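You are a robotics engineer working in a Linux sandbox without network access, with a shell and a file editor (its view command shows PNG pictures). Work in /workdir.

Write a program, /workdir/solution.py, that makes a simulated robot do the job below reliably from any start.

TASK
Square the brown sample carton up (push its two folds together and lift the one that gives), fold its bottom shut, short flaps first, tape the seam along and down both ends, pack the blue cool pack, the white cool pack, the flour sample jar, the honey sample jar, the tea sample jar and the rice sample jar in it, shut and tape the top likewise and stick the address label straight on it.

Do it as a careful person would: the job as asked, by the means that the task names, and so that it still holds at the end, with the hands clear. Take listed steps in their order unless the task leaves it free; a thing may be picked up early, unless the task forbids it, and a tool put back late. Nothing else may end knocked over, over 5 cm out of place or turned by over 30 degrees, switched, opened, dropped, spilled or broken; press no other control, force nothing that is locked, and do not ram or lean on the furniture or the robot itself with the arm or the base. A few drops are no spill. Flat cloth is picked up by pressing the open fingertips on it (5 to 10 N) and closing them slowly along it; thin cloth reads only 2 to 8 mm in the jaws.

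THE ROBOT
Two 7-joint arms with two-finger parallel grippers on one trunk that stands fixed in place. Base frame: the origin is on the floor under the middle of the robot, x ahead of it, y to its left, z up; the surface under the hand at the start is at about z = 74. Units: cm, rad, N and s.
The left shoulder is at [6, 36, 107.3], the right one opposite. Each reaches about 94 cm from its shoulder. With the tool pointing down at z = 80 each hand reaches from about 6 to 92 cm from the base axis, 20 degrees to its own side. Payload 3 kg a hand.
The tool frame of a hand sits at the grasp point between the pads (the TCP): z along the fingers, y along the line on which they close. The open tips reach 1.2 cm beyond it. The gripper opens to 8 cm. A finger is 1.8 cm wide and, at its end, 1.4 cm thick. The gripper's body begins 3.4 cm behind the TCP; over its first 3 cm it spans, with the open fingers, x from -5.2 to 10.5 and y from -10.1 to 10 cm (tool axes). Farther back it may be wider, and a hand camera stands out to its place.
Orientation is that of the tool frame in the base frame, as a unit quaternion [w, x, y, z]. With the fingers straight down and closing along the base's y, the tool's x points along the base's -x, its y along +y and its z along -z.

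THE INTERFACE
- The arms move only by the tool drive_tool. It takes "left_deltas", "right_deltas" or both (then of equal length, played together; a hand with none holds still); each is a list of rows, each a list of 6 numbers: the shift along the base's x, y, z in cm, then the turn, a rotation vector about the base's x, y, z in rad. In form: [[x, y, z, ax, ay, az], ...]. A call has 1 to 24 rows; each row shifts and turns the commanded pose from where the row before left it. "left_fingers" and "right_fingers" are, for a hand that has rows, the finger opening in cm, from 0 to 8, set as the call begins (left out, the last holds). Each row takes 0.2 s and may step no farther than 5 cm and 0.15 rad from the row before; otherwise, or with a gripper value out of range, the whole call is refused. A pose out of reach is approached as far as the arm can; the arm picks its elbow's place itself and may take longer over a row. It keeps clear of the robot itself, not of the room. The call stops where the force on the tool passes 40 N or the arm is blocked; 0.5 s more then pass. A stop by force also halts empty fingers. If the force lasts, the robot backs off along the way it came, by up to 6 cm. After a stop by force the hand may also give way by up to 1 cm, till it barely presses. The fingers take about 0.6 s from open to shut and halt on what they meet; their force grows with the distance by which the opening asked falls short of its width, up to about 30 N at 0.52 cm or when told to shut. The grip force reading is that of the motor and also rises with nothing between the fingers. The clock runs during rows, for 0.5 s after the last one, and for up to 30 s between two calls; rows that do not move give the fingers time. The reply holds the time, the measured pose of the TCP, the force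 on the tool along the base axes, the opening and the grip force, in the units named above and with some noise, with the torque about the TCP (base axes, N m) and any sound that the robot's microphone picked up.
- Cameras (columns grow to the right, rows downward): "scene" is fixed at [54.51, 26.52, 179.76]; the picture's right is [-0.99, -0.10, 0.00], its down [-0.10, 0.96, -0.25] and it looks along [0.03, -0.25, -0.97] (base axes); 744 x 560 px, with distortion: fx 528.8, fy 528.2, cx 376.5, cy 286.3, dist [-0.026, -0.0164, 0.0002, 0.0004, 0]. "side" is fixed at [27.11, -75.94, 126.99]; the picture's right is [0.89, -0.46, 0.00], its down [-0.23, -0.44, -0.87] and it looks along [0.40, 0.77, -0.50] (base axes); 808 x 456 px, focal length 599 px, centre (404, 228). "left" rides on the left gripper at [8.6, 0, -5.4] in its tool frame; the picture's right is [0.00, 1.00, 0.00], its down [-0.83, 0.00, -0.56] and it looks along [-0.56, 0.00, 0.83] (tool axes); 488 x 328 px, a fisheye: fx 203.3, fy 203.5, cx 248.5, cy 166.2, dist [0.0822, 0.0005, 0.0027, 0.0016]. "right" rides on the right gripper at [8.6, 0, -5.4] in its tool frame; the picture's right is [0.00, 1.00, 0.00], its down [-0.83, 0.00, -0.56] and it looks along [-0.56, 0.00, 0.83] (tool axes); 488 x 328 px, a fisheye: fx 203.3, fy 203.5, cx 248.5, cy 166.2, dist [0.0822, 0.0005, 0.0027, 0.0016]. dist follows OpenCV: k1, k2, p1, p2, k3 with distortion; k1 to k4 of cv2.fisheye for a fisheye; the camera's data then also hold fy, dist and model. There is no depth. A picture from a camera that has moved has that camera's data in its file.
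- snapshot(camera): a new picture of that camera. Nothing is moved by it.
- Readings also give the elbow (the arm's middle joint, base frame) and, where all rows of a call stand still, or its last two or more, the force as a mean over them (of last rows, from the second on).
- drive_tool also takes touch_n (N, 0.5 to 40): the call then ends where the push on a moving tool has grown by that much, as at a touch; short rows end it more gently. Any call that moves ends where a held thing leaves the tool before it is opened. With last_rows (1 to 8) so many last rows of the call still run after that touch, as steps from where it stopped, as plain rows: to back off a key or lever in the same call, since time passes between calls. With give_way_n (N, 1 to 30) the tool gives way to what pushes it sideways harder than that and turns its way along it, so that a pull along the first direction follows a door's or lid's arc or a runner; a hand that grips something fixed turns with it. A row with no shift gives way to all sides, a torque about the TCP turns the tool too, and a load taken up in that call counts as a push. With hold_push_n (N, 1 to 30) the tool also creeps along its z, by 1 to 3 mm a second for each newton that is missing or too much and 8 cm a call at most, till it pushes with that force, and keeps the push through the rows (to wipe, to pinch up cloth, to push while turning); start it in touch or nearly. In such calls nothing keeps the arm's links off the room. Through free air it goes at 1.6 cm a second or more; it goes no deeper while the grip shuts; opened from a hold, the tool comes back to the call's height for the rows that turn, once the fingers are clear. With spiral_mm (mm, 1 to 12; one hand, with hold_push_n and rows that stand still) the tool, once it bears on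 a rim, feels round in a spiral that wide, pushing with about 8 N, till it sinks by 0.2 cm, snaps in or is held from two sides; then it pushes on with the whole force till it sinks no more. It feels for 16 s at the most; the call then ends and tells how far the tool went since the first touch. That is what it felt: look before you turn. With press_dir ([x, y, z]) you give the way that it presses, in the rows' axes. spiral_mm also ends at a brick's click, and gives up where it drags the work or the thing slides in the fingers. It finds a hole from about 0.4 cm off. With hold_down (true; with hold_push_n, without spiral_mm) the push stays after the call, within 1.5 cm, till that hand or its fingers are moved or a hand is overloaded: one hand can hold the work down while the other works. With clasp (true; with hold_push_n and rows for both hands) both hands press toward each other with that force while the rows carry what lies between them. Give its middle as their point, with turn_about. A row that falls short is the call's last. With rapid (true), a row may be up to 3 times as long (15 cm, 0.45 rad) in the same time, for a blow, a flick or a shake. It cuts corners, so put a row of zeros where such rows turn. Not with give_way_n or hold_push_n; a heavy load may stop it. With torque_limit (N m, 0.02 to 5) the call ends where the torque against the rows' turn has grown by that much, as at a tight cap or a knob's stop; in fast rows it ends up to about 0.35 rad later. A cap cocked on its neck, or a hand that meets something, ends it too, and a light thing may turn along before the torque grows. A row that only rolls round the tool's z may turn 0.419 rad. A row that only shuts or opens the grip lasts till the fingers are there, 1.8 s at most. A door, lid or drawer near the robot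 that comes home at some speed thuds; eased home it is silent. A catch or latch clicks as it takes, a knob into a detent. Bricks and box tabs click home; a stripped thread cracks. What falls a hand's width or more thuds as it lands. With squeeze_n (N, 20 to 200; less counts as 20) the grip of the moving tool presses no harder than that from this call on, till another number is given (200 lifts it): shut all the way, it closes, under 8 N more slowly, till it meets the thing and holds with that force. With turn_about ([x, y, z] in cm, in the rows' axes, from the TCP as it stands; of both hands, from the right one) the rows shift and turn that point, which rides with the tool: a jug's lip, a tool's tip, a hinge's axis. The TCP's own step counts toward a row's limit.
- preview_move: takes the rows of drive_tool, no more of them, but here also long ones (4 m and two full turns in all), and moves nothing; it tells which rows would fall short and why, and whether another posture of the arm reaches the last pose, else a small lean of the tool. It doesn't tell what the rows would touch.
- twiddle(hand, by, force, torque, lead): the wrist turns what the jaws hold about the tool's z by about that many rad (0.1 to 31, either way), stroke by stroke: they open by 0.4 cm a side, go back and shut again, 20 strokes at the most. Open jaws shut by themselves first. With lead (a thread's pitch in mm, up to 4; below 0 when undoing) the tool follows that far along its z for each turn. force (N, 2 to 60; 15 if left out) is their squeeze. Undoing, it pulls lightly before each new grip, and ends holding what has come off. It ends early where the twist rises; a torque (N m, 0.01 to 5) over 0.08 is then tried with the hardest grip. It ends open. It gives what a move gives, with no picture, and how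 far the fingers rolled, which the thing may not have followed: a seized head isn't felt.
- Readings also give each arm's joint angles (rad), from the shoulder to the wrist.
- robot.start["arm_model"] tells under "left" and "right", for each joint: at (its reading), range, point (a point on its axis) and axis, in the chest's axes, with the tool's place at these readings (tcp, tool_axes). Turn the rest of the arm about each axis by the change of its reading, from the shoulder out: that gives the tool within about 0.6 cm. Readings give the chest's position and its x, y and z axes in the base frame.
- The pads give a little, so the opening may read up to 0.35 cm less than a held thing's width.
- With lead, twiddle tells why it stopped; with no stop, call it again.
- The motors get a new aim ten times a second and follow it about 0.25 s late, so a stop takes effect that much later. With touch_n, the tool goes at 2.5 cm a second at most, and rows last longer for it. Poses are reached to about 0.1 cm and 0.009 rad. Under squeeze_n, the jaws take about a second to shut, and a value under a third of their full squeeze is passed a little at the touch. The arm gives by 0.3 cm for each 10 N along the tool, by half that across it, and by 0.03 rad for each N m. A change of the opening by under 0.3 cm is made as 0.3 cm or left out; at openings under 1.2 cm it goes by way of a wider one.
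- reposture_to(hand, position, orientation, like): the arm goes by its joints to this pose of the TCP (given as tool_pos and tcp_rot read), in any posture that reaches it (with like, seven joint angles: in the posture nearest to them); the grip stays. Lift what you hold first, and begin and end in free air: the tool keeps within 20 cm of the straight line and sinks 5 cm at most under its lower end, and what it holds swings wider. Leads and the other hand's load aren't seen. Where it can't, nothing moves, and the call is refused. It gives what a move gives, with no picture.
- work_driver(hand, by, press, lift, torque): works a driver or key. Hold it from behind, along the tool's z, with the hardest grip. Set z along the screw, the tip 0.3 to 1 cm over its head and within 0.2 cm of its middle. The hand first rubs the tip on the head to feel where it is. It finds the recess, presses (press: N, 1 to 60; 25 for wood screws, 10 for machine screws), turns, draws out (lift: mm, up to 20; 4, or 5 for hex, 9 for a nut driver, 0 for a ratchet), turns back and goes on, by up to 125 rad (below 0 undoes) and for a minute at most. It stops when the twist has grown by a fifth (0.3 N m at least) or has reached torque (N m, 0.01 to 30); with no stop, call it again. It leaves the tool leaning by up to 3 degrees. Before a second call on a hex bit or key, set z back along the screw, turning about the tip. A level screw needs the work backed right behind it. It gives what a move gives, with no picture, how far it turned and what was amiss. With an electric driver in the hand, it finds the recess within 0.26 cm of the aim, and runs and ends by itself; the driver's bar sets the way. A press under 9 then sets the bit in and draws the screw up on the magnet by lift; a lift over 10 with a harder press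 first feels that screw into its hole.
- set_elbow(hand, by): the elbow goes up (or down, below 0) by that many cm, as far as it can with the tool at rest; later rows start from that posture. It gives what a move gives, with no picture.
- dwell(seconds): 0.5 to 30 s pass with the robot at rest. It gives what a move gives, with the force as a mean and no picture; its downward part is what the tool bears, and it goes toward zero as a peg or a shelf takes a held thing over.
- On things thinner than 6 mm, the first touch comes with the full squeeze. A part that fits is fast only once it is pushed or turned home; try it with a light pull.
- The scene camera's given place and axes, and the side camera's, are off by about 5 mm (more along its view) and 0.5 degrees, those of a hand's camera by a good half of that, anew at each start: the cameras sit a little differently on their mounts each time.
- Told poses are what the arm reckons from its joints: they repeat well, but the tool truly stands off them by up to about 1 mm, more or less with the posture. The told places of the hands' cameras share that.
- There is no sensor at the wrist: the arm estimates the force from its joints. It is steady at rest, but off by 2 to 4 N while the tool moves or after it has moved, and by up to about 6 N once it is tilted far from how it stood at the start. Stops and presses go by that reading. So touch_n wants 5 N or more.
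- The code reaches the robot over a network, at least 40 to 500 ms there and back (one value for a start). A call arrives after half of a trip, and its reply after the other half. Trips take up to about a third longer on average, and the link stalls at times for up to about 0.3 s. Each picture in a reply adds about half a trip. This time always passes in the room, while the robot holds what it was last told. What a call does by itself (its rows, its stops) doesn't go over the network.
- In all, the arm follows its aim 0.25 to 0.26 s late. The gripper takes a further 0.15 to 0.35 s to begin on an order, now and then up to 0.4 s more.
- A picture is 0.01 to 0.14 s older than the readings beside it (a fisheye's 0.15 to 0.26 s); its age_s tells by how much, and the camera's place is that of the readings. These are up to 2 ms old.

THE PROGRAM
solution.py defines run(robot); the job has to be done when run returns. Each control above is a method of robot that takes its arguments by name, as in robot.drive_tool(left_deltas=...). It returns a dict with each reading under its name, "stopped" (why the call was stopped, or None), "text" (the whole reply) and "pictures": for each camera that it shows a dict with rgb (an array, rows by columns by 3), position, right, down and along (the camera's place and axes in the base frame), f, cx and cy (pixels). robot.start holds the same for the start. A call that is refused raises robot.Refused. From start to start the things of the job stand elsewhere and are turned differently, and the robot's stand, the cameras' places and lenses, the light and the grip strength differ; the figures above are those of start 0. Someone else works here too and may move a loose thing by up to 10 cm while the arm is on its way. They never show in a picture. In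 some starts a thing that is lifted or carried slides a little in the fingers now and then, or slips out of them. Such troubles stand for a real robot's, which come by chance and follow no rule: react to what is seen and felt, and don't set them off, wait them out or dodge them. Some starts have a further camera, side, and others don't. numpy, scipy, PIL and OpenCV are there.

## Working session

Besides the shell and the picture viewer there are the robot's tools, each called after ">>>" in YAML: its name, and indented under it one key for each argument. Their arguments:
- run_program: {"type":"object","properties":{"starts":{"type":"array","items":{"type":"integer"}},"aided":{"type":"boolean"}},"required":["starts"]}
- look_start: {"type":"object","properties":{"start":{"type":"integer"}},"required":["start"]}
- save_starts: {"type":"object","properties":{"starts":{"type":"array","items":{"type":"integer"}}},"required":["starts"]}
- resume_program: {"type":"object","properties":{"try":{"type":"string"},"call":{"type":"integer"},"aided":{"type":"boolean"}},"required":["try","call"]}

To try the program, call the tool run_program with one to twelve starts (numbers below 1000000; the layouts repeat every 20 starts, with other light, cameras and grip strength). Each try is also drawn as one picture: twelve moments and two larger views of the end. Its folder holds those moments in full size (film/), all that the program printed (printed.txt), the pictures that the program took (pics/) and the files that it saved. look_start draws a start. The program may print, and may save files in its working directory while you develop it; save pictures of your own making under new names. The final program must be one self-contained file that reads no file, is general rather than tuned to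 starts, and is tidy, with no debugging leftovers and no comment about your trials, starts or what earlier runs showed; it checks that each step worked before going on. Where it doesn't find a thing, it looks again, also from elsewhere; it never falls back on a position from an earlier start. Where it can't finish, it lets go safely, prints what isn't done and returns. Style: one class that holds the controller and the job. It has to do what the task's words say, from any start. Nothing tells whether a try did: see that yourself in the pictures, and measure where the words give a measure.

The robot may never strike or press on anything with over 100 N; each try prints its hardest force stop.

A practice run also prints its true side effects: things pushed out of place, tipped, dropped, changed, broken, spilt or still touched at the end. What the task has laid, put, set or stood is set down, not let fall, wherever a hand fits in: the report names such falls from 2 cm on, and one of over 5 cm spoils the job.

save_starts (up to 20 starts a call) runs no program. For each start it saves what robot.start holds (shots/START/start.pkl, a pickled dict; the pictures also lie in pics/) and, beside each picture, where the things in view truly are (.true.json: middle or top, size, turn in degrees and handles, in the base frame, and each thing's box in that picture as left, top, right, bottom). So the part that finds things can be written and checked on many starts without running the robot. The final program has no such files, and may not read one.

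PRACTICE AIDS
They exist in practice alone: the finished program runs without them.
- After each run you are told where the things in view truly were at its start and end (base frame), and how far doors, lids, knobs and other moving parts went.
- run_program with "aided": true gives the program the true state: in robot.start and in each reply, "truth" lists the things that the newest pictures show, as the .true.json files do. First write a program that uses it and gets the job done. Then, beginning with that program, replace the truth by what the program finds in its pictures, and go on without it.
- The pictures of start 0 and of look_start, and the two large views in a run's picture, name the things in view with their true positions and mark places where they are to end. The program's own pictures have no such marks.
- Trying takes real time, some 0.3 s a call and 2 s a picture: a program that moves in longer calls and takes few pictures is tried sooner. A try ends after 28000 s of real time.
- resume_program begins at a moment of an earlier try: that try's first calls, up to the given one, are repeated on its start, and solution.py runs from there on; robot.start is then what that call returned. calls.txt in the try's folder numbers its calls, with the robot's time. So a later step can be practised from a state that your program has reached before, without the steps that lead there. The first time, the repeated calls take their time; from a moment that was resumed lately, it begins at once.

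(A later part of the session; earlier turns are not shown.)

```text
truly, parts that move: brown sample carton left bottom flap turns from 90 (shut) to 0 (open) degrees: 0 at the start, 0 to 144.8 on the way, 89.7 at the end; brown sample carton front bottom flap turns from 90 (shut) to 0 (open) degrees: 0 at the start, 0 to 90.3 on the way, 90 at the end; brown sample carton left wall turns from 90 (shut) to 0 (open) degrees: 2 at the start, 2 to 131.2 on the way, 89 at the end; brown sample carton back bottom flap turns from 90 (shut) to 0 (open) degrees: 0 at the start, 0 to 90.3 on the way, 90 at the end; brown sample carton right bottom flap turns from 90 (shut) to 0 (open) degrees: -0 at the start, -0 to 148.7 on the way, 89.7 at the end; brown sample carton back wall turns from 90 (shut) to 0 (open) degrees: 178 at the start, 46.7 to 178 on the way, 91 at the end; brown sample carton right wall turns from 90 (shut) to 0 (open) degrees: 2 at the start, 2 to 133.3 on the way, 89 at the end; brown sample carton right top flap turns from 90 (shut) to 0 (open) degrees: -0 at the start, -1.4 to 114.7 on the way, 89.8 at the end
The carton is packed, taped and labelled.

start 146: the program ran to its end; ended at 1402 s after 624 calls; force stops 0; side effects: none; picture: runs/072_start146/film.png
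truly, at the start (base frame, cm): brown sample carton middle [43.0, -12.3, 74.2], turned -84.0 degrees; blue cool pack middle [53.6, 31.8, 75.2], turned -148.0 degrees; brown sample carton inside top [38.6, -12.7, 82.8], turned -84.0 degrees; white cool pack middle [35.4, 30.0, 75.2], turned -103.0 degrees; flour sample jar middle [29.1, 2.9, 76.0], turned 32.0 degrees; honey sample jar middle [44.6, 6.3, 76.0], turned -131.0 degrees; tea sample jar middle [28.9, 12.4, 76.0], turned 73.0 degrees; rice sample jar middle [32.7, 22.1, 76.0], turned 178.0 degrees; address label middle [56.3, 14.7, 81.5], turned -92.0 degrees; leaflet middle [77.1, -18.9, 87.3], turned -98.0 degrees; brown sample carton back top flap middle [54.1, -28.2, 75.2], turned to 0.0 degrees (shut 90.0, open 0.0); brown sample carton front top flap middle [52.4, -11.3, 74.2], turned to 0.0 degrees (shut 90.0, open 0.0); brown sample carton left top flap middle [51.6, -7.8, 74.9], turned to 0.0 degrees (shut 90.0, open 0.0); label feeder middle [58.9, 14.6, 77.7], turned -92.0 degrees; brown sample carton right top flap middle [54.1, -31.7, 74.5], turned to -0.0 degrees (shut 90.0, open 0.0); brown sample carton back wall middle [44.8, -29.2, 75.2], turned to 178.0 degrees (shut 90.0, open 0.0)
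truly, at the end (base frame, cm): brown sample carton middle [46.2, -2.5, 79.2], turned 20.0 degrees; blue cool pack middle [59.0, -10.6, 75.9], turned -162.0 degrees; brown sample carton inside top [49.2, -10.6, 74.8], turned 20.0 degrees; white cool pack middle [41.9, -17.3, 75.9], turned -153.0 degrees; flour sample jar middle [56.9, -3.7, 76.8], turned -39.0 degrees; honey sample jar middle [52.3, -5.1, 76.8], turned 155.0 degrees; address label middle [48.0, -6.3, 84.5], turned -71.0 degrees; red tape gun middle [47.9, -53.5, 76.9], turned -4.0 degrees; label feeder middle [59.1, 14.6, 77.7], turned -92.0 degrees; brown sample carton back top flap middle [50.5, -14.8, 84.3], turned to 89.8 degrees (shut 90.0, open 0.0); brown sample carton back wall middle [51.9, -18.9, 79.2], turned to 89.1 degrees (shut 90.0, open 0.0); brown sample carton front top flap middle [47.7, -6.5, 84.3], turned to 90.1 degrees (shut 90.0, open 0.0); brown sample carton left top flap middle [41.7, -13.4, 83.9], turned to 89.8 degrees (shut 90.0, open 0.0)
truly, parts that move: brown sample carton back top flap turns from 90 (shut) to 0 (open) degrees: 0 at the start, -7.2 to 90.3 on the way, 89.8 at the end; brown sample carton front top flap turns from 90 (shut) to 0 (open) degrees: 0 at the start, -0.6 to 90.3 on the way, 90.1 at the end; brown sample carton left top flap turns from 90 (shut) to 0 (open) degrees: 0 at the start, -1.5 to 116.9 on the way, 89.8 at the end; brown sample carton right top flap turns from 90 (shut) to 0 (open) degrees: -0 at the start, -1.5 to 116.4 on the way, 89.8 at the end; brown sample carton back wall turns from 90 (shut) to 0 (open) degrees: 178 at the start, 45.4 to 178 on the way, 89.1 at the end; brown sample carton right wall turns from 90 (shut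) to 0 (open) degrees: 2 at the start, 2 to 134.6 on the way, 90.9 at the end; brown sample carton right bottom flap turns from 90 (shut) to 0 (open) degrees: -0 at the start, -0 to 146.6 on the way, 89.7 at the end; brown sample carton back bottom flap turns from 90 (shut) to 0 (open) degrees: 0 at the start, -0.1 to 90.3 on the way, 90 at the end
The carton is packed, taped and labelled.

start 147: the program ran to its end; ended at 1186 s after 604 calls; force stops 0; side effects: none; picture: runs/072_start147/film.png
truly, at the start (base frame, cm): brown sample carton middle [64.0, -8.5, 74.2], turned -90.0 degrees; blue cool pack middle [54.0, 27.0, 75.2], turned -87.0 degrees; brown sample carton inside top [59.5, -8.5, 82.8], turned -90.0 degrees; white cool pack middle [67.1, 31.7, 75.2], turned -27.0 degrees; flour sample jar middle [52.2, 7.4, 76.0], turned 173.0 degrees; honey sample jar middle [63.2, 21.1, 76.0], turned -79.0 degrees; tea sample jar middle [47.6, 34.2, 76.0], turned -93.0 degrees; rice sample jar middle [74.1, 6.7, 76.0], turned 87.0 degrees; address label middle [77.0, 16.5, 81.5], turned -90.0 degrees; brown sample carton left wall middle [64.0, -5.0, 74.9], turned to 2.0 degrees (shut 90.0, open 0.0); brown sample carton front top flap middle [73.4, -8.5, 74.2], turned to 0.0 degrees (shut 90.0, open 0.0); brown sample carton left top flap middle [73.0, -5.0, 74.9], turned to 0.0 degrees (shut 90.0, open 0.0); brown sample carton back wall middle [64.0, -25.5, 75.2], turned to 178.0 degrees (shut 90.0, open 0.0); brown sample carton back top flap middle [73.4, -25.5, 75.2], turned to 0.0 degrees (shut 90.0, open 0.0); brown sample carton front bottom flap middle [54.6, -8.5, 74.2], turned to 0.0 degrees (shut 90.0, open 0.0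); brown sample carton left bottom flap middle [55.0, -5.0, 74.9], turned to 0.0 degrees (shut 90.0, open 0.0)
truly, at the end (base frame, cm): brown sample carton middle [55.3, -12.1, 79.2], turned 21.0 degrees; blue cool pack middle [68.3, -20.7, 75.9], turned -165.0 degrees; brown sample carton inside top [58.3, -20.2, 74.8], turned 21.0 degrees; white cool pack middle [51.4, -26.9, 75.9], turned -151.0 degrees; flour sample jar middle [66.0, -13.1, 76.8], turned 105.0 degrees; honey sample jar middle [61.5, -14.8, 76.8], turned -150.0 degrees; tea sample jar middle [55.8, -17.0, 76.4], turned -163.0 degrees; rice sample jar middle [59.2, -22.4, 76.4], turned 117.0 degrees; address label middle [57.1, -15.9, 84.5], turned -70.0 degrees; brown sample carton left top flap middle [51.0, -23.0, 83.9], turned to 89.8 degrees (shut 90.0, open 0.0); brown sample carton back top flap middle [59.9, -24.3, 84.3], turned to 89.8 degrees (shut 90.0, open 0.0); brown sample carton left wall middle [46.9, -24.5, 79.2], turned to 90.0 degrees (shut 90.0, open 0.0); brown sample carton back wall middle [61.4, -28.3, 79.2], turned to 90.0 degrees (shut 90.0, open 0.0); red tape gun middle [65.9, -51.3, 76.9], turned 7.0 degrees; brown sample carton front top flap middle [56.8, -16.1, 84.3], turned to 90.1 degrees (shut 90.0, open 0.0); brown sample carton left bottom flap middle [51.0, -23.0, 74.5], turned to 89.7 degrees (shut 90.0, open 0.0)
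truly, parts that move: brown sample carton left wall turns from 90 (shut) to 0 (open) degrees: 2 at the start, 2 to 134.9 on the way, 90 at the end; brown sample carton front top flap turns from 90 (shut) to 0 (open) degrees: 0 at the start, -0.6 to 90.3 on the way, 90.1 at the end; brown sample carton left top flap turns from 90 (shut) to 0 (open) degrees: 0 at the start, -1.4 to 117.5 on the way, 89.8 at the end; brown sample carton back wall turns from 90 (shut) to 0 (open) degrees: 178 at the start, 45.1 to 178 on the way, 90 at the end; brown sample carton back top flap turns from 90 (shut) to 0 (open) degrees: 0 at the start, -6.7 to 90.3 on the way, 89.8 at the end; brown sample carton front bottom flap turns from 90 (shut) to 0 (open) degrees: 0 at the start, 0 to 90.3 on the way, 90 at the end; brown sample carton left bottom flap turns from 90 (shut) to 0 (open) degrees: 0 at the start, 0 to 144.1 on the way, 89.7 at the end; brown sample carton right bottom flap turns from 90 (shut) to 0 (open) degrees: -0 at the start, -0 to 148.4 on the way, 89.7 at the end
The carton is packed, taped and labelled.

start 148: the program ran to its end; ended at 1240 s after 640 calls; force stops 0; side effects: none; picture: runs/072_start148/film.png
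truly, at the start (base frame, cm): brown sample carton middle [56.0, -2.4, 74.2], turned -74.0 degrees; blue cool pack middle [47.9, 17.7, 75.2], turned 35.0 degrees; brown sample carton inside top [51.7, -3.6, 82.8], turned -74.0 degrees; white cool pack middle [56.0, 32.0, 75.2], turned -94.0 degrees; flour sample jar middle [71.2, 33.0, 76.0], turned -133.0 degrees; honey sample jar middle [59.3, 19.8, 76.0], turned 86.0 degrees; tea sample jar middle [47.0, 32.5, 76.0], turned 23.0 degrees; rice sample jar middle [53.3, 40.4, 76.0], turned -62.0 degrees; address label middle [71.5, 16.5, 81.5], turned -65.0 degrees; brown sample carton back wall middle [60.6, -18.8, 75.2], turned to 178.0 degrees (shut 90.0, open 0.0); brown sample carton front bottom flap middle [46.9, -5.0, 74.2], turned to 0.0 degrees (shut 90.0, open 0.0); brown sample carton left wall middle [55.0, 1.0, 74.9], turned to 2.0 degrees (shut 90.0, open 0.0); brown sample carton back bottom flap middle [51.6, -21.3, 75.2], turned to 0.0 degrees (shut 90.0, open 0.0); brown sample carton left bottom flap middle [46.3, -1.5, 74.9], turned to 0.0 degrees (shut 90.0, open 0.0); brown sample carton right wall middle [61.6, -22.2, 74.5], turned to 2.0 degrees (shut 90.0, open 0.0); brown sample carton right bottom flap middle [52.9, -24.6, 74.5], turned to -0.0 degrees (shut 90.0, open 0.0)
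truly, at the end (base frame, cm): brown sample carton middle [54.3, -10.9, 79.2], turned 20.0 degrees; blue cool pack middle [67.0, -19.6, 75.9], turned 12.0 degrees; brown sample carton inside top [57.3, -19.0, 74.8], turned 20.0 degrees; white cool pack middle [49.9, -25.6, 75.9], turned -156.0 degrees; flour sample jar middle [64.9, -11.8, 76.8], turned 101.0 degrees; honey sample jar middle [60.6, -13.5, 76.8], turned 18.0 degrees; tea sample jar middle [54.7, -15.7, 76.4], turned -46.0 degrees; rice sample jar middle [58.0, -21.4, 76.4], turned -133.0 degrees; address label middle [55.6, -15.2, 84.5], turned -70.0 degrees; brown sample carton left top flap middle [49.9, -21.8, 83.9], turned to 89.8 degrees (shut 90.0, open 0.0); brown sample carton back top flap middle [58.7, -23.1, 84.3], turned to 89.8 degrees (shut 90.0, open 0.0); red tape gun middle [63.6, -41.7, 76.9], turned 29.0 degrees; brown sample carton back wall middle [60.2, -27.2, 79.2], turned to 89.8 degrees (shut 90.0, open 0.0); brown sample carton left wall middle [45.8, -23.3, 79.2], turned to 90.2 degrees (shut 90.0, open 0.0); brown sample carton front top flap middle [55.8, -14.9, 84.3], turned to 90.1 degrees (shut 90.0, open 0.0); label feeder middle [73.8, 17.6, 77.7], turned -65.0 degrees
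truly, parts that move: brown sample carton back wall turns from 90 (shut) to 0 (open) degrees: 178 at the start, 45.6 to 178 on the way, 89.8 at the end; brown sample carton front bottom flap turns from 90 (shut) to 0 (open) degrees: 0 at the start, 0 to 90.3 on the way, 90 at the end; brown sample carton left wall turns from 90 (shut) to 0 (open) degrees: 2 at the start, 2 to 134.4 on the way, 90.2 at the end; brown sample carton back bottom flap turns from 90 (shut) to 0 (open) degrees: 0 at the start, -0.1 to 90.3 on the way, 90 at the end; brown sample carton left bottom flap turns from 90 (shut) to 0 (open) degrees: 0 at the start, 0 to 143.7 on the way, 89.7 at the end; brown sample carton right wall turns from 90 (shut) to 0 (open) degrees: 2 at the start, 2 to 134.4 on the way, 90.2 at the end; brown sample carton right bottom flap turns from 90 (shut) to 0 (open) degrees: -0 at the start, -0 to 147.3 on the way, 89.7 at the end; brown sample carton right top flap turns from 90 (shut) to 0 (open) degrees: -0 at the start, -1.5 to 114.8 on the way, 89.8 at the end
The carton is packed, taped and labelled.

start 149: the program ran to its end; ended at 1317 s after 619 calls; force stops 0; side effects: none; picture: runs/072_start149/film.png
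truly, at the start (base frame, cm): brown sample carton middle [59.0, -8.5, 74.2], turned -90.0 degrees; blue cool pack middle [45.9, 35.7, 75.2], turned -120.0 degrees; brown sample carton inside top [54.5, -8.5, 82.8], turned -90.0 degrees; white cool pack middle [57.3, 36.7, 75.2], turned -44.0 degrees; flour sample jar middle [48.5, 10.0, 76.0], turned -102.0 degrees; honey sample jar middle [44.9, 18.2, 76.0], turned 13.0 degrees; tea sample jar middle [57.0, 10.0, 76.0], turned -75.0 degrees; rice sample jar middle [44.9, 26.5, 76.0], turned 106.0 degrees; address label middle [72.0, 16.5, 81.5], turned -90.0 degrees; brown sample carton back wall middle [59.0, -25.5, 75.2], turned to 178.0 degrees (shut 90.0, open 0.0); brown sample carton back top flap middle [68.4, -25.5, 75.2], turned to 0.0 degrees (shut 90.0, open 0.0); brown sample carton right wall middle [59.0, -29.0, 74.5], turned to 2.0 degrees (shut 90.0, open 0.0); brown sample carton back bottom flap middle [49.6, -25.5, 75.2], turned to 0.0 degrees (shut 90.0, open 0.0); brown sample carton left wall middle [59.0, -5.0, 74.9], turned to 2.0 degrees (shut 90.0, open 0.0); brown sample carton front top flap middle [68.4, -8.5, 74.2], turned to 0.0 degrees (shut 90.0, open 0.0); brown sample carton right bottom flap middle [50.0, -29.0, 74.5], turned to -0.0 degrees (shut 90.0, open 0.0)
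truly, at the end (base frame, cm): brown sample carton middle [54.3, -11.0, 79.2], turned 20.0 degrees; blue cool pack middle [67.2, -19.3, 75.9], turned -163.0 degrees; brown sample carton inside top [57.2, -19.2, 74.8], turned 20.0 degrees; white cool pack middle [50.0, -25.8, 75.9], turned -155.0 degrees; flour sample jar middle [65.0, -11.9, 76.8], turned -167.0 degrees; honey sample jar middle [60.4, -13.5, 76.8], turned -97.0 degrees; tea sample jar middle [54.6, -15.6, 76.4], turned -149.0 degrees; rice sample jar middle [58.1, -21.5, 76.4], turned 36.0 degrees; address label middle [56.0, -15.0, 84.5], turned -70.0 degrees; red tape gun middle [60.8, -52.2, 76.9], turned 7.0 degrees; brown sample carton left top flap middle [49.9, -21.8, 83.9], turned to 89.8 degrees (shut 90.0, open 0.0); brown sample carton back top flap middle [59.0, -23.2, 84.3], turned to 89.8 degrees (shut 90.0, open 0.0); brown sample carton back wall middle [60.4, -27.3, 79.2], turned to 90.9 degrees (shut 90.0, open 0.0); brown sample carton left wall middle [45.9, -23.3, 79.2], turned to 89.1 degrees (shut 90.0, open 0.0); brown sample carton front top flap middle [55.7, -15.1, 84.3], turned to 90.1 degrees (shut 90.0, open 0.0); label feeder middle [74.6, 16.5, 77.7], turned -90.0 degrees
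truly, parts that move: brown sample carton back wall turns from 90 (shut) to 0 (open) degrees: 178 at the start, 47.1 to 178 on the way, 90.9 at the end; brown sample carton back top flap turns from 90 (shut) to 0 (open) degrees: 0 at the start, -7.9 to 90.3 on the way, 89.8 at the end; brown sample carton right wall turns from 90 (shut) to 0 (open) degrees: 2 at the start, 2 to 132.9 on the way, 89.1 at the end; brown sample carton back bottom flap turns from 90 (shut) to 0 (open) degrees: 0 at the start, -0.2 to 90.3 on the way, 90 at the end; brown sample carton left wall turns from 90 (shut) to 0 (open) degrees: 2 at the start, 2 to 132.9 on the way, 89.1 at the end; brown sample carton front top flap turns from 90 (shut) to 0 (open) degrees: 0 at the start, -0.7 to 90.3 on the way, 90.1 at the end; brown sample carton right bottom flap turns from 90 (shut) to 0 (open) degrees: -0 at the start, -0 to 145.3 on the way, 89.7 at the end; brown sample carton front bottom flap turns from 90 (shut) to 0 (open) degrees: 0 at the start, 0 to 90.3 on the way, 90 at the end
The carton is packed, taped and labelled.

start 150: the program ran to its end; ended at 968 s after 597 calls; force stops 0; side effects: none; picture: runs/072_start150/film.png
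truly, at the start (base frame, cm): brown sample carton middle [61.0, -2.9, 74.2], turned -97.0 degrees; blue cool pack middle [42.1, 32.5, 75.2], turned 62.0 degrees; brown sample carton inside top [56.6, -2.3, 82.8], turned -97.0 degrees; white cool pack middle [57.5, 37.9, 75.2], turned 21.0 degrees; flour sample jar middle [38.2, 15.4, 76.0], turned -163.0 degrees; honey sample jar middle [41.3, 24.0, 76.0], turned 158.0 degrees; tea sample jar middle [38.4, 3.3, 76.0], turned 17.0 degrees; rice sample jar middle [58.4, 23.1, 76.0], turned -74.0 degrees; address label middle [67.0, 21.5, 81.5], turned -90.0 degrees; brown sample carton back wall middle [58.9, -19.7, 75.2], turned to 178.0 degrees (shut 90.0, open 0.0); brown sample carton back top flap middle [68.2, -20.9, 75.2], turned to 0.0 degrees (shut 90.0, open 0.0); brown sample carton right wall middle [58.4, -23.2, 74.5], turned to 2.0 degrees (shut 90.0, open 0.0); brown sample carton left wall middle [61.4, 0.6, 74.9], turned to 2.0 degrees (shut 90.0, open 0.0); brown sample carton back bottom flap middle [49.6, -18.6, 75.2], turned to 0.0 degrees (shut 90.0, open 0.0); brown sample carton front top flap middle [70.3, -4.0, 74.2], turned to 0.0 degrees (shut 90.0, open 0.0); brown sample carton right top flap middle [67.4, -24.3, 74.5], turned to -0.0 degrees (shut 90.0, open 0.0)
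truly, at the end (base frame, cm): brown sample carton middle [34.9, -18.0, 87.6], turned -159.0 degrees; blue cool pack middle [42.1, 32.5, 75.2], turned 62.0 degrees; brown sample carton inside top [38.0, -26.1, 92.1], turned -159.0 degrees; white cool pack middle [57.5, 37.9, 75.2], turned 21.0 degrees; flour sample jar middle [38.2, 15.4, 76.0], turned -163.0 degrees; honey sample jar middle [41.3, 24.0, 76.0], turned 158.0 degrees; tea sample jar middle [38.4, 3.3, 76.0], turned 17.0 degrees; rice sample jar middle [58.4, 23.1, 76.0], turned -74.0 degrees; address label middle [67.0, 21.5, 81.5], turned -90.0 degrees; brown sample carton back bottom flap middle [39.6, -30.2, 92.7], turned to 90.3 degrees (shut 90.0, open 0.0); brown sample carton back wall middle [41.2, -34.2, 87.6], turned to 90.1 degrees (shut 90.0, open 0.0); brown sample carton left bottom flap middle [45.4, -23.3, 92.3], turned to 90.0 degrees (shut 90.0, open 0.0); brown sample carton right bottom flap middle [30.7, -29.0, 92.3], turned to 90.1 degrees (shut 90.0, open 0.0); brown sample carton front bottom flap middle [36.5, -22.1, 92.7], turned to 90.3 degrees (shut 90.0, open 0.0); brown sample carton left wall middle [49.4, -21.7, 87.6], turned to 89.9 degrees (shut 90.0, open 0.0); red tape gun middle [56.0, -47.2, 76.9], turned 8.0 degrees
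truly, parts that move: brown sample carton back wall turns from 90 (shut) to 0 (open) degrees: 178 at the start, 45.2 to 178 on the way, 90.1 at the end; brown sample carton back top flap turns from 90 (shut) to 0 (open) degrees: 0 at the start, 0 to 1.9 on the way, 1 at the end; brown sample carton right wall turns from 90 (shut) to 0 (open) degrees: 2 at the start, 2 to 134.8 on the way, 89.9 at the end; brown sample carton left wall turns from 90 (shut) to 0 (open) degrees: 2 at the start, 2 to 134.8 on the way, 89.9 at the end; brown sample carton back bottom flap turns from 90 (shut) to 0 (open) degrees: 0 at the start, -0.1 to 90.6 on the way, 90.3 at the end; brown sample carton front top flap turns from 90 (shut) to 0 (open) degrees: 0 at the start, 0 to 1.2 on the way, 0.6 at the end; brown sample carton right top flap turns from 90 (shut) to 0 (open) degrees: -0 at the start, -0 to -0 on the way, -0 at the end; brown sample carton right bottom flap turns from 90 (shut) to 0 (open) degrees: -0 at the start, -0 to 148.5 on the way, 90.1 at the end
Mishap: the tape has not taken hold
Mishap: the tape has not taken hold
Mishap: the carton is not under the left hand
Mishap: the carton is not under the left hand
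Mishap: the carton is not under the left hand
Mishap: the carton is not under the left hand
Given up, since the carton is not under the left hand. Not done: tape the bottom; turn the carton upright; set it ready for packing; pack the blue cool pack; pack the white cool pack; pack the flour sample jar; pack the honey sample jar; pack the tea sample jar; pack the rice sample jar; fold the top shut; tape the top; lay the label on; press the label on straight

start 151: the program ran to its end; ended at 1303 s after 643 calls; force stops 0; side effects: none; picture: runs/072_start151/film.png
truly, at the start (base frame, cm): brown sample carton middle [54.0, -6.9, 74.2], turned -89.0 degrees; blue cool pack middle [45.4, 40.4, 75.2], turned -150.0 degrees; brown sample carton inside top [49.5, -7.0, 82.8], turned -89.0 degrees; white cool pack middle [62.3, 34.3, 75.2], turned -65.0 degrees; flour sample jar middle [35.4, 3.8, 76.0], turned -161.0 degrees; honey sample jar middle [38.6, 15.9, 76.0], turned -65.0 degrees; tea sample jar middle [48.3, 11.6, 76.0], turned -144.0 degrees; rice sample jar middle [49.7, 21.3, 76.0], turned 166.0 degrees; address label middle [63.5, 20.4, 81.5], turned -88.0 degrees; brown sample carton left bottom flap middle [44.9, -3.6, 74.9], turned to 0.0 degrees (shut 90.0, open 0.0); brown sample carton front bottom flap middle [44.6, -7.1, 74.2], turned to 0.0 degrees (shut 90.0, open 0.0); brown sample carton left wall middle [53.9, -3.4, 74.9], turned to 2.0 degrees (shut 90.0, open 0.0); label feeder middle [66.1, 20.5, 77.7], turned -88.0 degrees; brown sample carton back bottom flap middle [44.9, -24.1, 75.2], turned to 0.0 degrees (shut 90.0, open 0.0); brown sample carton back wall middle [54.3, -23.9, 75.2], turned to 178.0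 degrees (shut 90.0, open 0.0); brown sample carton left top flap middle [62.9, -3.3, 74.9], turned to 0.0 degrees (shut 90.0, open 0.0)
truly, at the end (base frame, cm): brown sample carton middle [54.2, -10.9, 79.2], turned 20.0 degrees; blue cool pack middle [67.2, -19.0, 75.9], turned -162.0 degrees; brown sample carton inside top [57.2, -19.1, 74.8], turned 20.0 degrees; white cool pack middle [50.0, -25.5, 75.9], turned -154.0 degrees; flour sample jar middle [64.8, -11.8, 76.8], turned 126.0 degrees; honey sample jar middle [60.4, -13.3, 76.8], turned -133.0 degrees; tea sample jar middle [54.6, -15.7, 76.4], turned 148.0 degrees; rice sample jar middle [58.0, -21.1, 76.4], turned 102.0 degrees; address label middle [56.1, -14.9, 84.5], turned -70.0 degrees; red tape gun middle [58.8, -43.8, 76.9], turned 28.0 degrees; brown sample carton left top flap middle [49.9, -21.8, 83.9], turned to 89.8 degrees (shut 90.0, open 0.0); brown sample carton back top flap middle [58.8, -23.1, 84.3], turned to 89.8 degrees (shut 90.0, open 0.0); label feeder middle [66.1, 20.5, 77.7], turned -88.0 degrees; brown sample carton back wall middle [60.4, -27.2, 79.2], turned to 90.5 degrees (shut 90.0, open 0.0); brown sample carton left wall middle [45.8, -23.3, 79.2], turned to 89.5 degrees (shut 90.0, open 0.0); brown sample carton front top flap middle [55.7, -15.0, 84.3], turned to 90.1 degrees (shut 90.0, open 0.0)
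truly, parts that move: brown sample carton left bottom flap turns from 90 (shut) to 0 (open) degrees: 0 at the start, 0 to 144.4 on the way, 89.7 at the end; brown sample carton front bottom flap turns from 90 (shut) to 0 (open) degrees: 0 at the start, 0 to 90.4 on the way, 90 at the end; brown sample carton left wall turns from 90 (shut) to 0 (open) degrees: 2 at the start, 2 to 134.7 on the way, 89.5 at the end; brown sample carton back bottom flap turns from 90 (shut) to 0 (open) degrees: 0 at the start, -0.2 to 90.4 on the way, 90 at the end; brown sample carton back wall turns from 90 (shut) to 0 (open) degrees: 178 at the start, 45.3 to 178 on the way, 90.5 at the end; brown sample carton left top flap turns from 90 (shut) to 0 (open) degrees: 0 at the start, -1.5 to 119.5 on the way, 89.8 at the end; brown sample carton right bottom flap turns from 90 (shut) to 0 (open) degrees: -0 at the start, -0 to 147.8 on the way, 89.7 at the end; brown sample carton right wall turns from 90 (shut) to 0 (open) degrees: 2 at the start, 2 to 134.7 on the way, 89.5 at the end
The carton is packed, taped and labelled.
```

```bash
cd /workdir/runs
ls 072_start140 072_start140/pics | head -30; ls 072_start140/pics | wc -l; grep -c . 072_start140/calls.txt; head -5 072_start140/calls.txt | cut -c1-250
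```

```text
072_start140:
calls.txt
film
film.png
pics
printed.txt
solution.py

072_start140/pics:
000_left.json
000_left.png
000_right.json
000_right.png
000_scene.json
000_scene.png
000_side.json
000_side.png
006_left.json
006_left.png
007_right.json
007_right.png
009_left.json
009_left.png
010_right.json
010_right.png
016_left.json
016_left.png
021_left.json
021_left.png
027_right.json
386
1110
1 1.2 s drive_tool
2 2.9 s reposture_to
3 3.9 s reposture_to
4 6.1 s drive_tool
5 6.1 s snapshot
```

View /workdir/runs/072_start140/film.png

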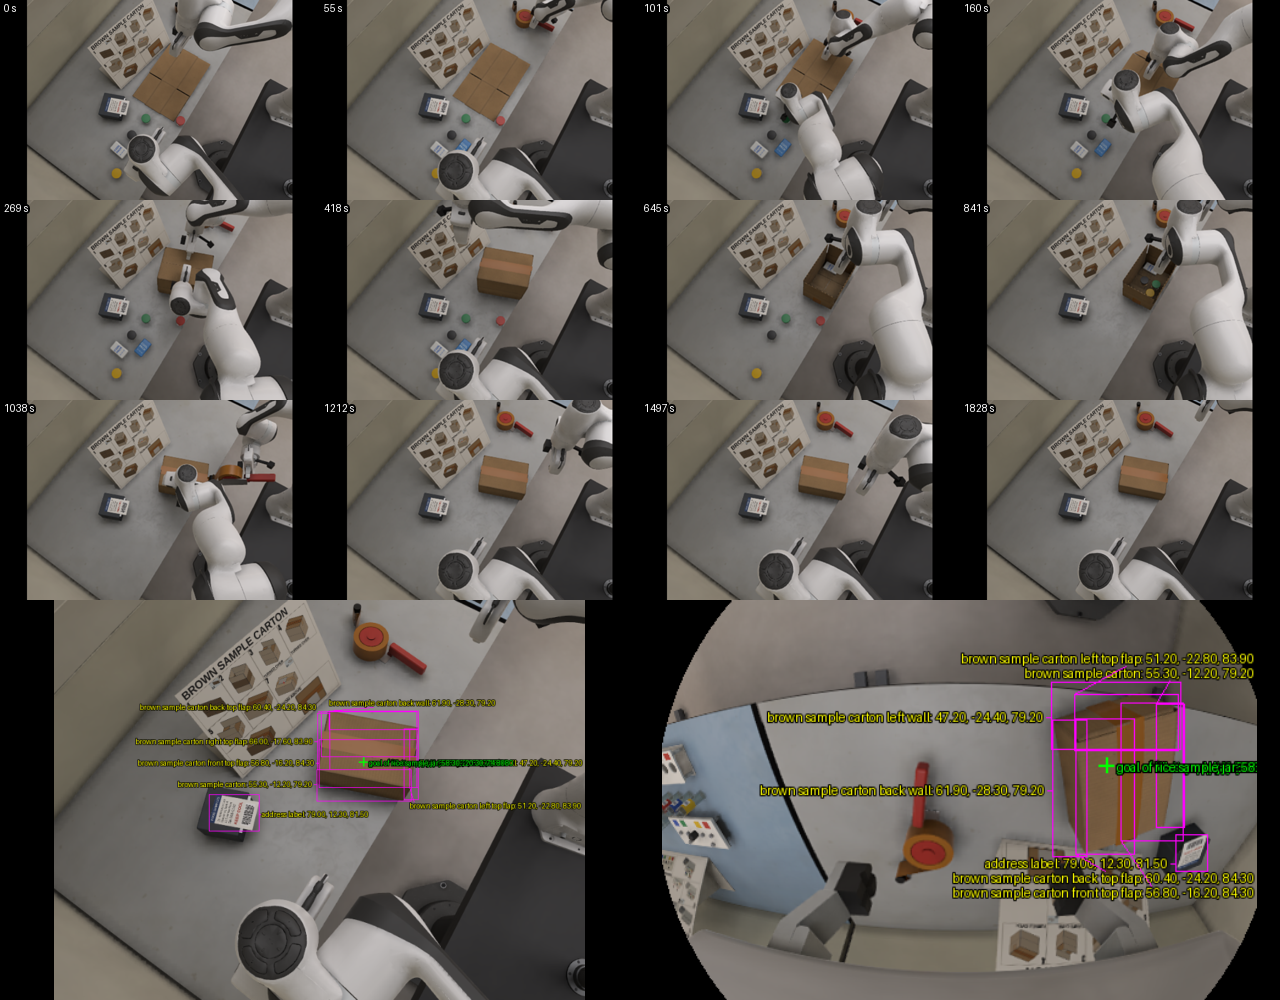

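View /workdir/runs/072_start150/film.png

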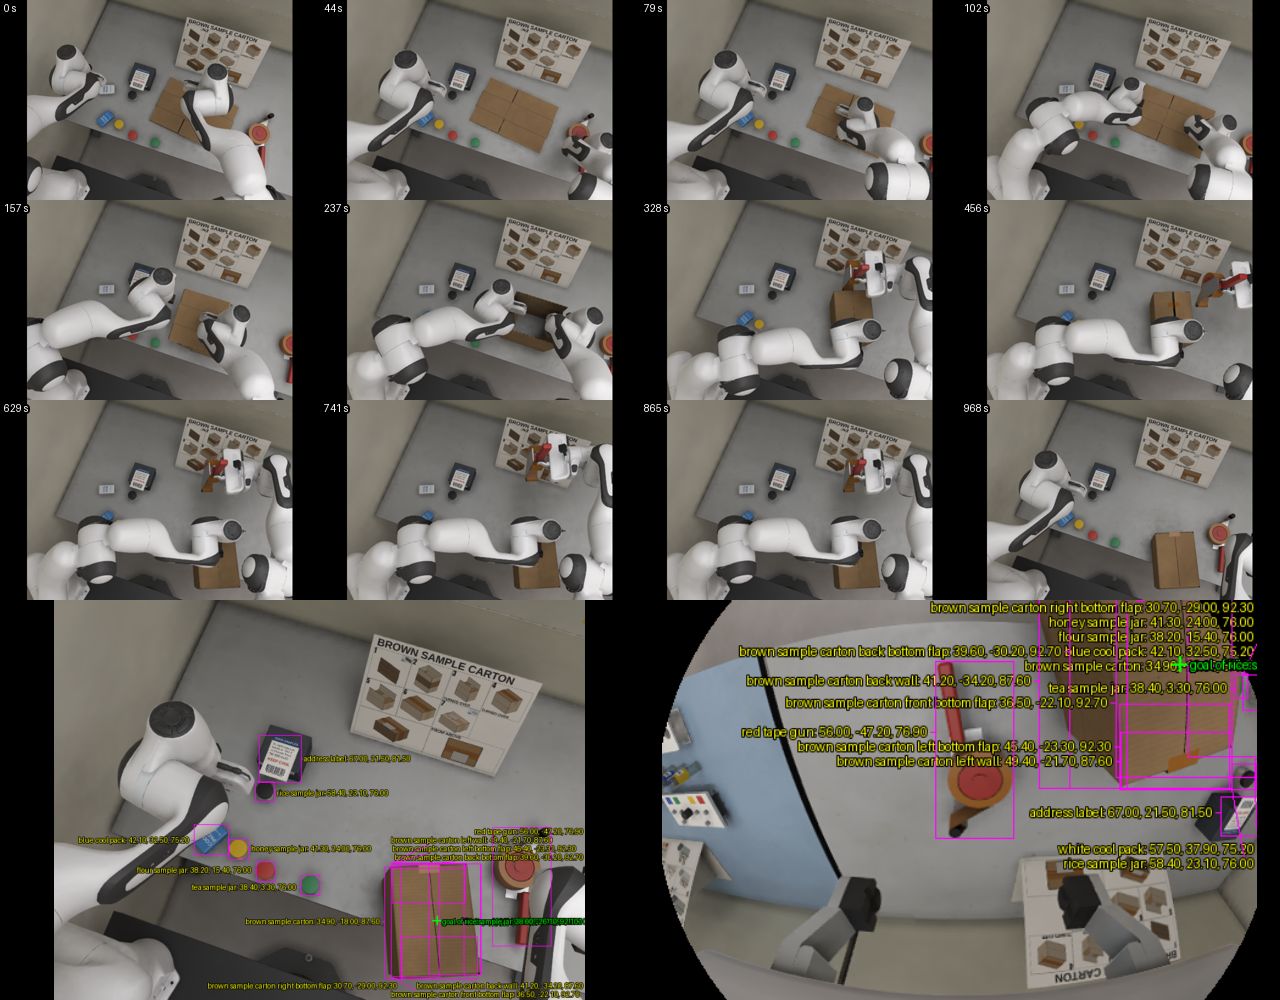

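```bash
cd /workdir/runs; ls 072_start140/pics/*.png | sed 's/.*\///' | tr '\n' ' ' | cut -c1-3000; echo; ls 072_start150/pics/*.png | sed 's/.*\///' | tr '\n' ' '; echo; ls 072_start150/film; cat /workdir/dev/zf.py; cat /tmp/ev.py | head -40; cat /workdir/dev/src/80_dev.py
```

```text
000_left.png 000_right.png 000_scene.png 000_side.png 006_left.png 007_right.png 009_left.png 010_right.png 016_left.png 021_left.png 027_right.png 032_right.png 044_right.png 049_right.png 066_right.png 1000_left.png 1004_left.png 1007_left.png 1010_left.png 1014_right.png 1017_right.png 1020_left.png 1025_left.png 1028_left.png 1031_left.png 1034_left.png 1038_left.png 1041_left.png 1044_left.png 1048_right.png 1051_right.png 1055_left.png 1060_left.png 1063_left.png 1066_left.png 1070_right.png 1073_right.png 1085_right.png 1088_right.png 1093_left.png 1097_left.png 1100_left.png 1103_left.png 1106_left.png 1110_left.png 1113_left.png 1116_left.png 1121_right.png 1124_right.png 1127_left.png 1132_left.png 1135_left.png 1138_left.png 1142_right.png 1145_right.png 1148_left.png 1153_left.png 1156_left.png 1159_left.png 1163_right.png 1166_right.png 132_right.png 135_right.png 153_right.png 156_right.png 182_right.png 187_right.png 202_right.png 216_right.png 235_right.png 264_right.png 270_right.png 274_right.png 305_right.png 308_right.png 313_left.png 316_left.png 334_left.png 359_left.png 362_left.png 387_left.png 390_left.png 414_left.png 417_left.png 439_left.png 442_left.png 461_left.png 464_left.png 473_left.png 477_left.png 496_left.png 541_right.png 545_right.png 560_right.png 573_right.png 591_right.png 616_right.png 622_right.png 625_right.png 631_left.png 635_left.png 638_left.png 641_left.png 644_left.png 648_left.png 651_left.png 654_left.png 658_right.png 661_right.png 664_left.png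 670_left.png 673_left.png 676_left.png 680_right.png 683_right.png 686_left.png 691_left.png 694_left.png 697_left.png 701_right.png 704_right.png 716_right.png 720_right.png 725_left.png 729_left.png 732_left.png 735_left.png 738_left.png 742_left.png 745_left.png 748_left.png 752_right.png 755_right.png 758_left.png 763_left.png 767_left.png 770_left.png 774_right.png 777_right.png 780_left.png 785_left.png 788_left.png 791_left.png 795_right.png 798_right.png 810_right.png 813_right.png 819_left.png 823_left.png 826_left.png 829_left.png 833_right.png 836_right.png 839_left.png 844_left.png 847_left.png 850_left.png 854_right.png 857_right.png 860_left.png 865_left.png 868_left.png 871_left.png 876_right.png 879_right.png 882_left.png 887_left.png 890_left.png 893_left.png 905_right.png 908_right.png 913_left.png 917_left.png 920_left.png 923_left.png 928_right.png 931_right.png 934_left.png 939_left.png 942_left.png 945_left.png 948_left.png 952_left.png 955_left.png 958_left.png 962_right.png 965_right.png 968_left.png 973_left.png 976_left.png 979_left.png 992_right.png 995_right.png 

000_left.png 000_right.png 000_scene.png 000_side.png 006_left.png 007_right.png 009_left.png 010_right.png 016_left.png 021_left.png 027_right.png 032_right.png 043_right.png 048_right.png 066_right.png 130_right.png 133_right.png 151_right.png 154_right.png 180_right.png 185_right.png 200_right.png 225_right.png 250_right.png 254_right.png 270_right.png 294_right.png 318_right.png 323_right.png 338_right.png 358_right.png 395_right.png 400_right.png 413_right.png 437_right.png 476_right.png 480_right.png 494_right.png 517_right.png 556_right.png 560_right.png 573_right.png 597_right.png 635_right.png 639_right.png 649_right.png 
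00_0s.png
01_44s.png
02_79s.png
03_102s.png
04_157s.png
05_237s.png
06_328s.png
07_456s.png
08_629s.png
09_741s.png
10_865s.png
11_968s.png
import sys,cv2,glob,numpy as np,pickle
# zf.py RUN scale crop names...  (film frames or pkl snapshots)
d=sorted(glob.glob('/workdir/runs/'+sys.argv[1]+'*'))[-1]; sc=float(sys.argv[2]); crop=None if sys.argv[3]=='-' else list(map(int,sys.argv[3].split(','))); cols=int(sys.argv[4])
ims=[]
for n in sys.argv[5:]:
    for f in sorted(glob.glob(f'{d}/{n}*.pkl') or glob.glob(f'{d}/film/{n}_*')):
        im=pickle.load(open(f,'rb'))['pic']['rgb'][...,::-1] if f.endswith('pkl') else cv2.imread(f)
        if crop: im=im[crop[1]:crop[3],crop[0]:crop[2]]
        im=cv2.resize(np.ascontiguousarray(im),None,fx=sc,fy=sc,interpolation=cv2.INTER_AREA if sc<1 else cv2.INTER_CUBIC)
        cv2.putText(im,f.split('/')[-1][:-4],(3,14),0,.5,(0,255,255),1); ims.append(im)
h=max(i.shape[0] for i in ims); w=max(i.shape[1] for i in ims)
W=np.zeros((h*((len(ims)+cols-1)//cols),w*cols,3),np.uint8)
for k,i in enumerate(ims): W[k//cols*h:k//cols*h+i.shape[0],k%cols*w:k%cols*w+i.shape[1]]=i
cv2.imwrite('/workdir/v/a.png',W); print(len(ims),W.shape)
import sys; sys.path.insert(0,'/workdir/dev')
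from vis import *
from multiprocessing import Pool
cv2.setNumThreads(1)
I=[x for x in pickle.load(open('/tmp/idx.pkl','rb')) if '/06' in x[0] and x[3]>7 and x[2][1]>-5 and not ('069_start122' in x[0] and '_tea_' in x[0] and int(x[0].split('/')[-1][:3])>380)]
names=[n for n,*_ in PACKING if n.split()[0] in sys.argv[1]]
def job(x):
    f,T,p,w=x; d=pickle.load(open(f,'rb')); P.edge,P.wall=d['table']; P.back=95; P.places=d['places']; P.middle,P.yaw,P.level=d['box']
    if 'label' not in P.places:
        for t in d['truth']:
            if t['name']=='address label': P.places={'label':vec(*(vec(*t['centre'])-.75*heading(t['yaw']+90))[:2],t['yaw']+90)}
    ch=P.chart(d['pic']); o=[]
    for n in names:
        s,q=P.sight(ch,n); t=T.get(n); there=t is not None and t[0][1]>-3
        e=np.hypot(q[0]-t[0][0],q[1]-t[0][1]) if there and q is not None else 99
        close=there and np.hypot(t[0][0]-p[0],t[0][1]-p[1])<8
        o.append((n,s,e,close,f[14:-9],q))
    return o
if __name__=='__main__':
    R=[r for o in Pool(2).map(job,I[::int(sys.argv[2])]) for r in o]
    for n in names:
        good=sorted((round(s,2),f) for m,s,e,c,f,q in R if m==n and c); bad=sorted(((round(s,2),f,q[:2].round().tolist()) for m,s,e,c,f,q in R if m==n and e>2.5 and q is not None),reverse=True)
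        print(n,THINGS[n][0],'close',len(good),[float(g[0]) for g in good[:8]],good[0][1],'err',np.percentile([e for m,s,e,c,f,q in R if m==n and c],[50,95,100]),'\n    false',[(float(a),b,c) for a,b,c in bad[:3]])

import re, pickle, base64, time, json
np.set_printoptions(precision=2, suppress=True, linewidth=200)
_LOG = open('log.txt', 'w')
def print(*a, **k):
    _LOG.write(' '.join(str(x) for x in a) + '\n'); _LOG.flush()
ROWS = CFG.get('rows', 24)
class Dev(Packer):
    n = 0; stops = 0; stage = ''; shots = 0
    def __init__(self, robot):
        if CFG.get('state'): robot.start.setdefault('arm_model', None)
        super().__init__(robot)
    def note(self, *a):
        if a[0] == 'spot' and a[3] is not None:
            t = self.seen.get(a[1].replace('flat', 'brown sample').replace('tape', 'red tape').replace('label', 'address label'))
            if t:
                c, w = vec(*t['centre'][:2], 0), t['yaw']
                tp = {'flat carton': c + 8.5 * heading(w) + (w + 90) * Z, 'tape gun': placed(vec(3.52, 1.02, w), [*c[:2], w]), 'label': c - .75 * heading(w + 90) + (w + 90) * Z}.get(a[1], c + (w + 90) * Z)
                e = a[3] - tp; e[2] = 0 if 'jar' in a[1] else (e[2] + 90) % 180 - 90
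                a = (*a[:3], a[3].round(1), a[4], 'err', e.round(1), 'BAD' if a[2] > THINGS[a[1]][0] and (np.linalg.norm(e[:2]) > 1 or abs(e[2]) > 5) else '')
        if a[0] == 'carton':
            t = self.T('inside')
            if t: a = (*a, 'true', vec(*(vec(*t['top']) - self.middle)[:2], (t['yaw'] - self.yaw + 90) % 180 - 90).round(1))
        if a[0] == 'strip':
            self.strip = getattr(self, 'strip', []) + [a[3]]
            if len(self.strip) < 12: return
            a = ('strip', np.array(self.strip)); self.strip = []
        print('   note', *a)
    seen = {}; was = {}
    def T(self, name, reply=None):
        for t in (reply or self.now).get('truth') or []:
            if t['name'].endswith(name): return t
    def brief(self):
        o = []
        for t in self.now.get('truth') or []:
            n = t['name'].replace('brown sample carton', '').strip()
            if 'moves' in t:
                k = ''.join(w[0] if w != 'back' else 'k' for w in n.split()[:2])
                if abs(t['now']) > 1.5 and k not in ('kw', 'rw') and not (self.level == TOP_UP and k[1] in 'bw'): o.append(k + f"={t['now']:.0f}")
            elif 'gun' in n and 2 < self.width('right') < 3.2 and self.now['right_gripper_force'] > 8:
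                p, axes = self.pose('right'); o.append(f"G{((vec(*t['centre']) - p) @ axes).round(1).tolist()}t{t['tilt']}")
            elif n == '': o.append(f"C{t['centre']}y{t['yaw']:.0f}t{t['tilt']}")
        return ' '.join(sorted(o))
    def call(self, name, **args):
        if self.n - self.base > CFG.get('budget', 900) or self.stops > 7: raise SystemExit('budget')
        q0 = np.array(self.now['left_joint angles']); self.n += 1; r = super().call(name, **args)
        for t in r.get('truth') or []: self.seen[t['name']] = t
        if name != 'snapshot':
            hands = [self.pose(h)[0] for h in HANDS if .02 < self.width(h) < 5.2 and r[h + '_gripper_force'] > 8]
            for t in r.get('truth') or []:
                if 'centre' in t and 'moves' not in t and not re.search('wall|flap|inside', t['name']) and ('carton' not in t['name'] or self.stage in ('survey', 'park')):
                    c = vec(*t['centre']); o = self.was.get(t['name'])
                    held = any(np.linalg.norm(h - c) < 14 for h in hands)
                    if o is not None and not held and (np.linalg.norm(c - o[0]) > .45 or abs(t.get('tilt', 0) - o[1]) > 10):
                        print('   MOVED', t['name'], o[0], '->', c, 'yaw', t['yaw'], 'tilt', t.get('tilt'))
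                    if o is None or not held: self.was[t['name']] = (c, t.get('tilt', 0))
        self.stops += 'passed its limit' in str(r.get('stopped')) or 'blocked' in str(r.get('stopped'))
        if name == 'snapshot':
            self.shots += 1
            pickle.dump({'pic': r['pictures'][args['camera']], 'read': {k: v for k, v in self.now.items() if k != 'pictures'}, 'truth': r.get('truth'), 'box': (self.middle, self.yaw, self.level), 'shape': self.shape, 'places': dict(self.places), 'table': (self.edge, self.wall)},
                        open(f"{self.n:03d}_{self.stage}_{args['camera']}.pkl", 'wb'))
            return r
        out = f"[{self.n}] {r['t']:.0f}s {self.stage}"
        for h in HANDS:
            if h + '_deltas' in args or name != 'drive_tool':
                q = np.array(r[h + '_joint angles']); rg = np.array(self.robot.start['arm_model'][h]['range']) if 'arm_model' in self.robot.start else None
                mg = np.minimum(q - LO, HI - q)
                out += f" {h[0].upper()}{self.pose(h)[0].round(1).tolist()} F{self.force(h).round(0).astype(int).tolist()} w{self.width(h):.1f}"
                if r[h + '_gripper_force'] > 8: out += f"g{r[h + '_gripper_force']:.0f}"
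                if h == 'left':
                    gap = min(self.wall - self.arm(h, q + k * (q0 - q))[2] for k in (np.linspace(0, .9, 10) if name == 'reposture_to' else [0]))
                    if gap < 2.5: out += f" elb{gap:.1f}"
                if mg.min() < .2: out += f" !q{mg.argmin() + 1}:{q[mg.argmin()]:.2f}"
        out += ' ' + self.brief()
        for line in r['text'].split('\n'):
            if line and not line.startswith(('t:', 'left_', 'right_', 'chest', 'left joints allow', 'right joints allow', 'stops so far')): out += ' | ' + line[:170]
        print(out.replace(', ', ',').replace('heard: ', '~'))
        return r
    def snap(self, camera):
        try: return self.call('snapshot', camera=camera)
        except Trouble: return self.call('snapshot', camera='scene')
    def true_box(self):
        t = self.T('inside')
        if t and self.middle is not None:
            d = vec(*t['top']) - self.at(0, 0, 0); print('   box off', np.round([d @ self.along, d @ self.across, (t['yaw'] - self.yaw + 90) % 180 - 90], 1), self.middle[:2])
    def run(self):
        self.base = 0; first = None
        if CFG.get('state'):
            st = pickle.loads(base64.b64decode(CFG['state'])); self.__dict__.update(st); self.base = self.n; first = st['stage']
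        try:
            for name, (_, step) in zip('survey park square stand standc bottom tape flip place blue white flour honey tea rice top tape2 label rub'.split(), self.steps()):
                if first and name != first: continue
                first = None; self.stage = name
                st = {k: v for k, v in self.__dict__.items() if k not in ('robot', 'now', 'base')}
                pickle.dump(st, open(f'state_{name}.pkl', 'wb'))
                print(f'== {name} at call {self.n}', 'qL', np.round(self.now['left_joint angles'], 1), 'qR', np.round(self.now['right_joint angles'], 1))
                self.attempt(step)
                self.true_box()
                if name == CFG.get('until'): break
        except Stuck as e:
            print('TROUBLE', e); self.stage = 'giveup'; self.stops = 0; self.give_up()
        except Exception:
            import traceback; print(traceback.format_exc())
        self.stage = 'end'; self.snap('side')
LO = np.array([-2.86, -1.73, -2.86, .1, -2.86, -.58, -3.65]); HI = np.array([2.86, 1.73, 2.86, 3.04, 2.86, 3.12, 2.08])
```

```bash
cd /workdir/dev; cat vis.py; cat > mp.py <<'EOF'
import sys,cv2,glob,numpy as np
# mp.py RUN scale cols files...  (relative to the run folder)
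d=sorted(glob.glob('/workdir/runs/'+sys.argv[1]+'*'))[-1]; sc=float(sys.argv[2]); cols=int(sys.argv[3]); ims=[]
for n in sys.argv[4:]:
    f=sorted(glob.glob(f'{d}/pics/{n}*.png') or glob.glob(f'{d}/film/{n}*.png'))[0]
    im=cv2.resize(cv2.imread(f),None,fx=sc,fy=sc,interpolation=cv2.INTER_AREA if sc<1 else cv2.INTER_CUBIC)
    cv2.putText(im,f.split('/')[-1][:-4],(3,14),0,.5,(0,255,255),1); ims.append(im)
h=max(i.shape[0] for i in ims); w=max(i.shape[1] for i in ims)
W=np.zeros((h*((len(ims)+cols-1)//cols),w*cols,3),np.uint8)
for k,i in enumerate(ims): W[k//cols*h:k//cols*h+i.shape[0],k%cols*w:k%cols*w+i.shape[1]]=i
cv2.imwrite('/workdir/v/a.png',W)
EOF
python3 mp.py 072_start140 0.9 3 009_left 631_left 635_left 638_left 641_left 644_left; cat /workdir/runs/072_start140/pics/631_left.json
```

```text
import glob,pickle,json,numpy as np,cv2,time
exec(''.join(open(f).read() for f in sorted(glob.glob('/workdir/dev/src/*.py')) if int(f.split('/')[-1][:2])<80))
np.set_printoptions(precision=2,suppress=True,linewidth=200)
P=Packer.__new__(Packer)
def shot(i):
    st=pickle.load(open(f'/workdir/shots/{i}/start.pkl','rb')); T={}
    for f in glob.glob(f'/workdir/shots/{i}/pics/*.true.json'):
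        for t in json.load(open(f))['things']: T[t['name']]=t
    return st['pictures'],T
def show(ims,cols,name='a'):
    ims=[np.clip(i,0,255).astype(np.uint8) for i in ims]; ims=[np.dstack([i]*3) if i.ndim==2 else i for i in ims]
    while len(ims)%cols: ims.append(0*ims[0])
    cv2.imwrite(f'/workdir/v/{name}.png',np.vstack([np.hstack(ims[k:k+cols]) for k in range(0,len(ims),cols)])[...,::-1])
def pk(run):
    out=[pickle.load(open(f,'rb')) for f in sorted(glob.glob(f'/workdir/runs/{run}/[0-9]*.pkl'))]; T={}
    for d in out:
        for t in d['truth'] or []: T[t['name']]=t
    return out,T
def cim(ch,sc=.5): return cv2.resize((ch['rgb']*150*ch['seen'][...,None])[::-1,::-1].astype(np.float32),None,fx=sc,fy=sc,interpolation=cv2.INTER_AREA)
{"position": [65.93, 11.78, 107.43], "right": [-0.0011, 1.0, 0.0025], "down": [0.8264, -0.0006, 0.5631], "along": [0.5631, 0.0027, -0.8264], "f": 203.3, "cx": 248.5, "cy": 166.2, "fy": 203.5, "dist": [0.0822, 0.0005, 0.0027, 0.0016], "model": "fisheye", "age_s": 0.164}
```

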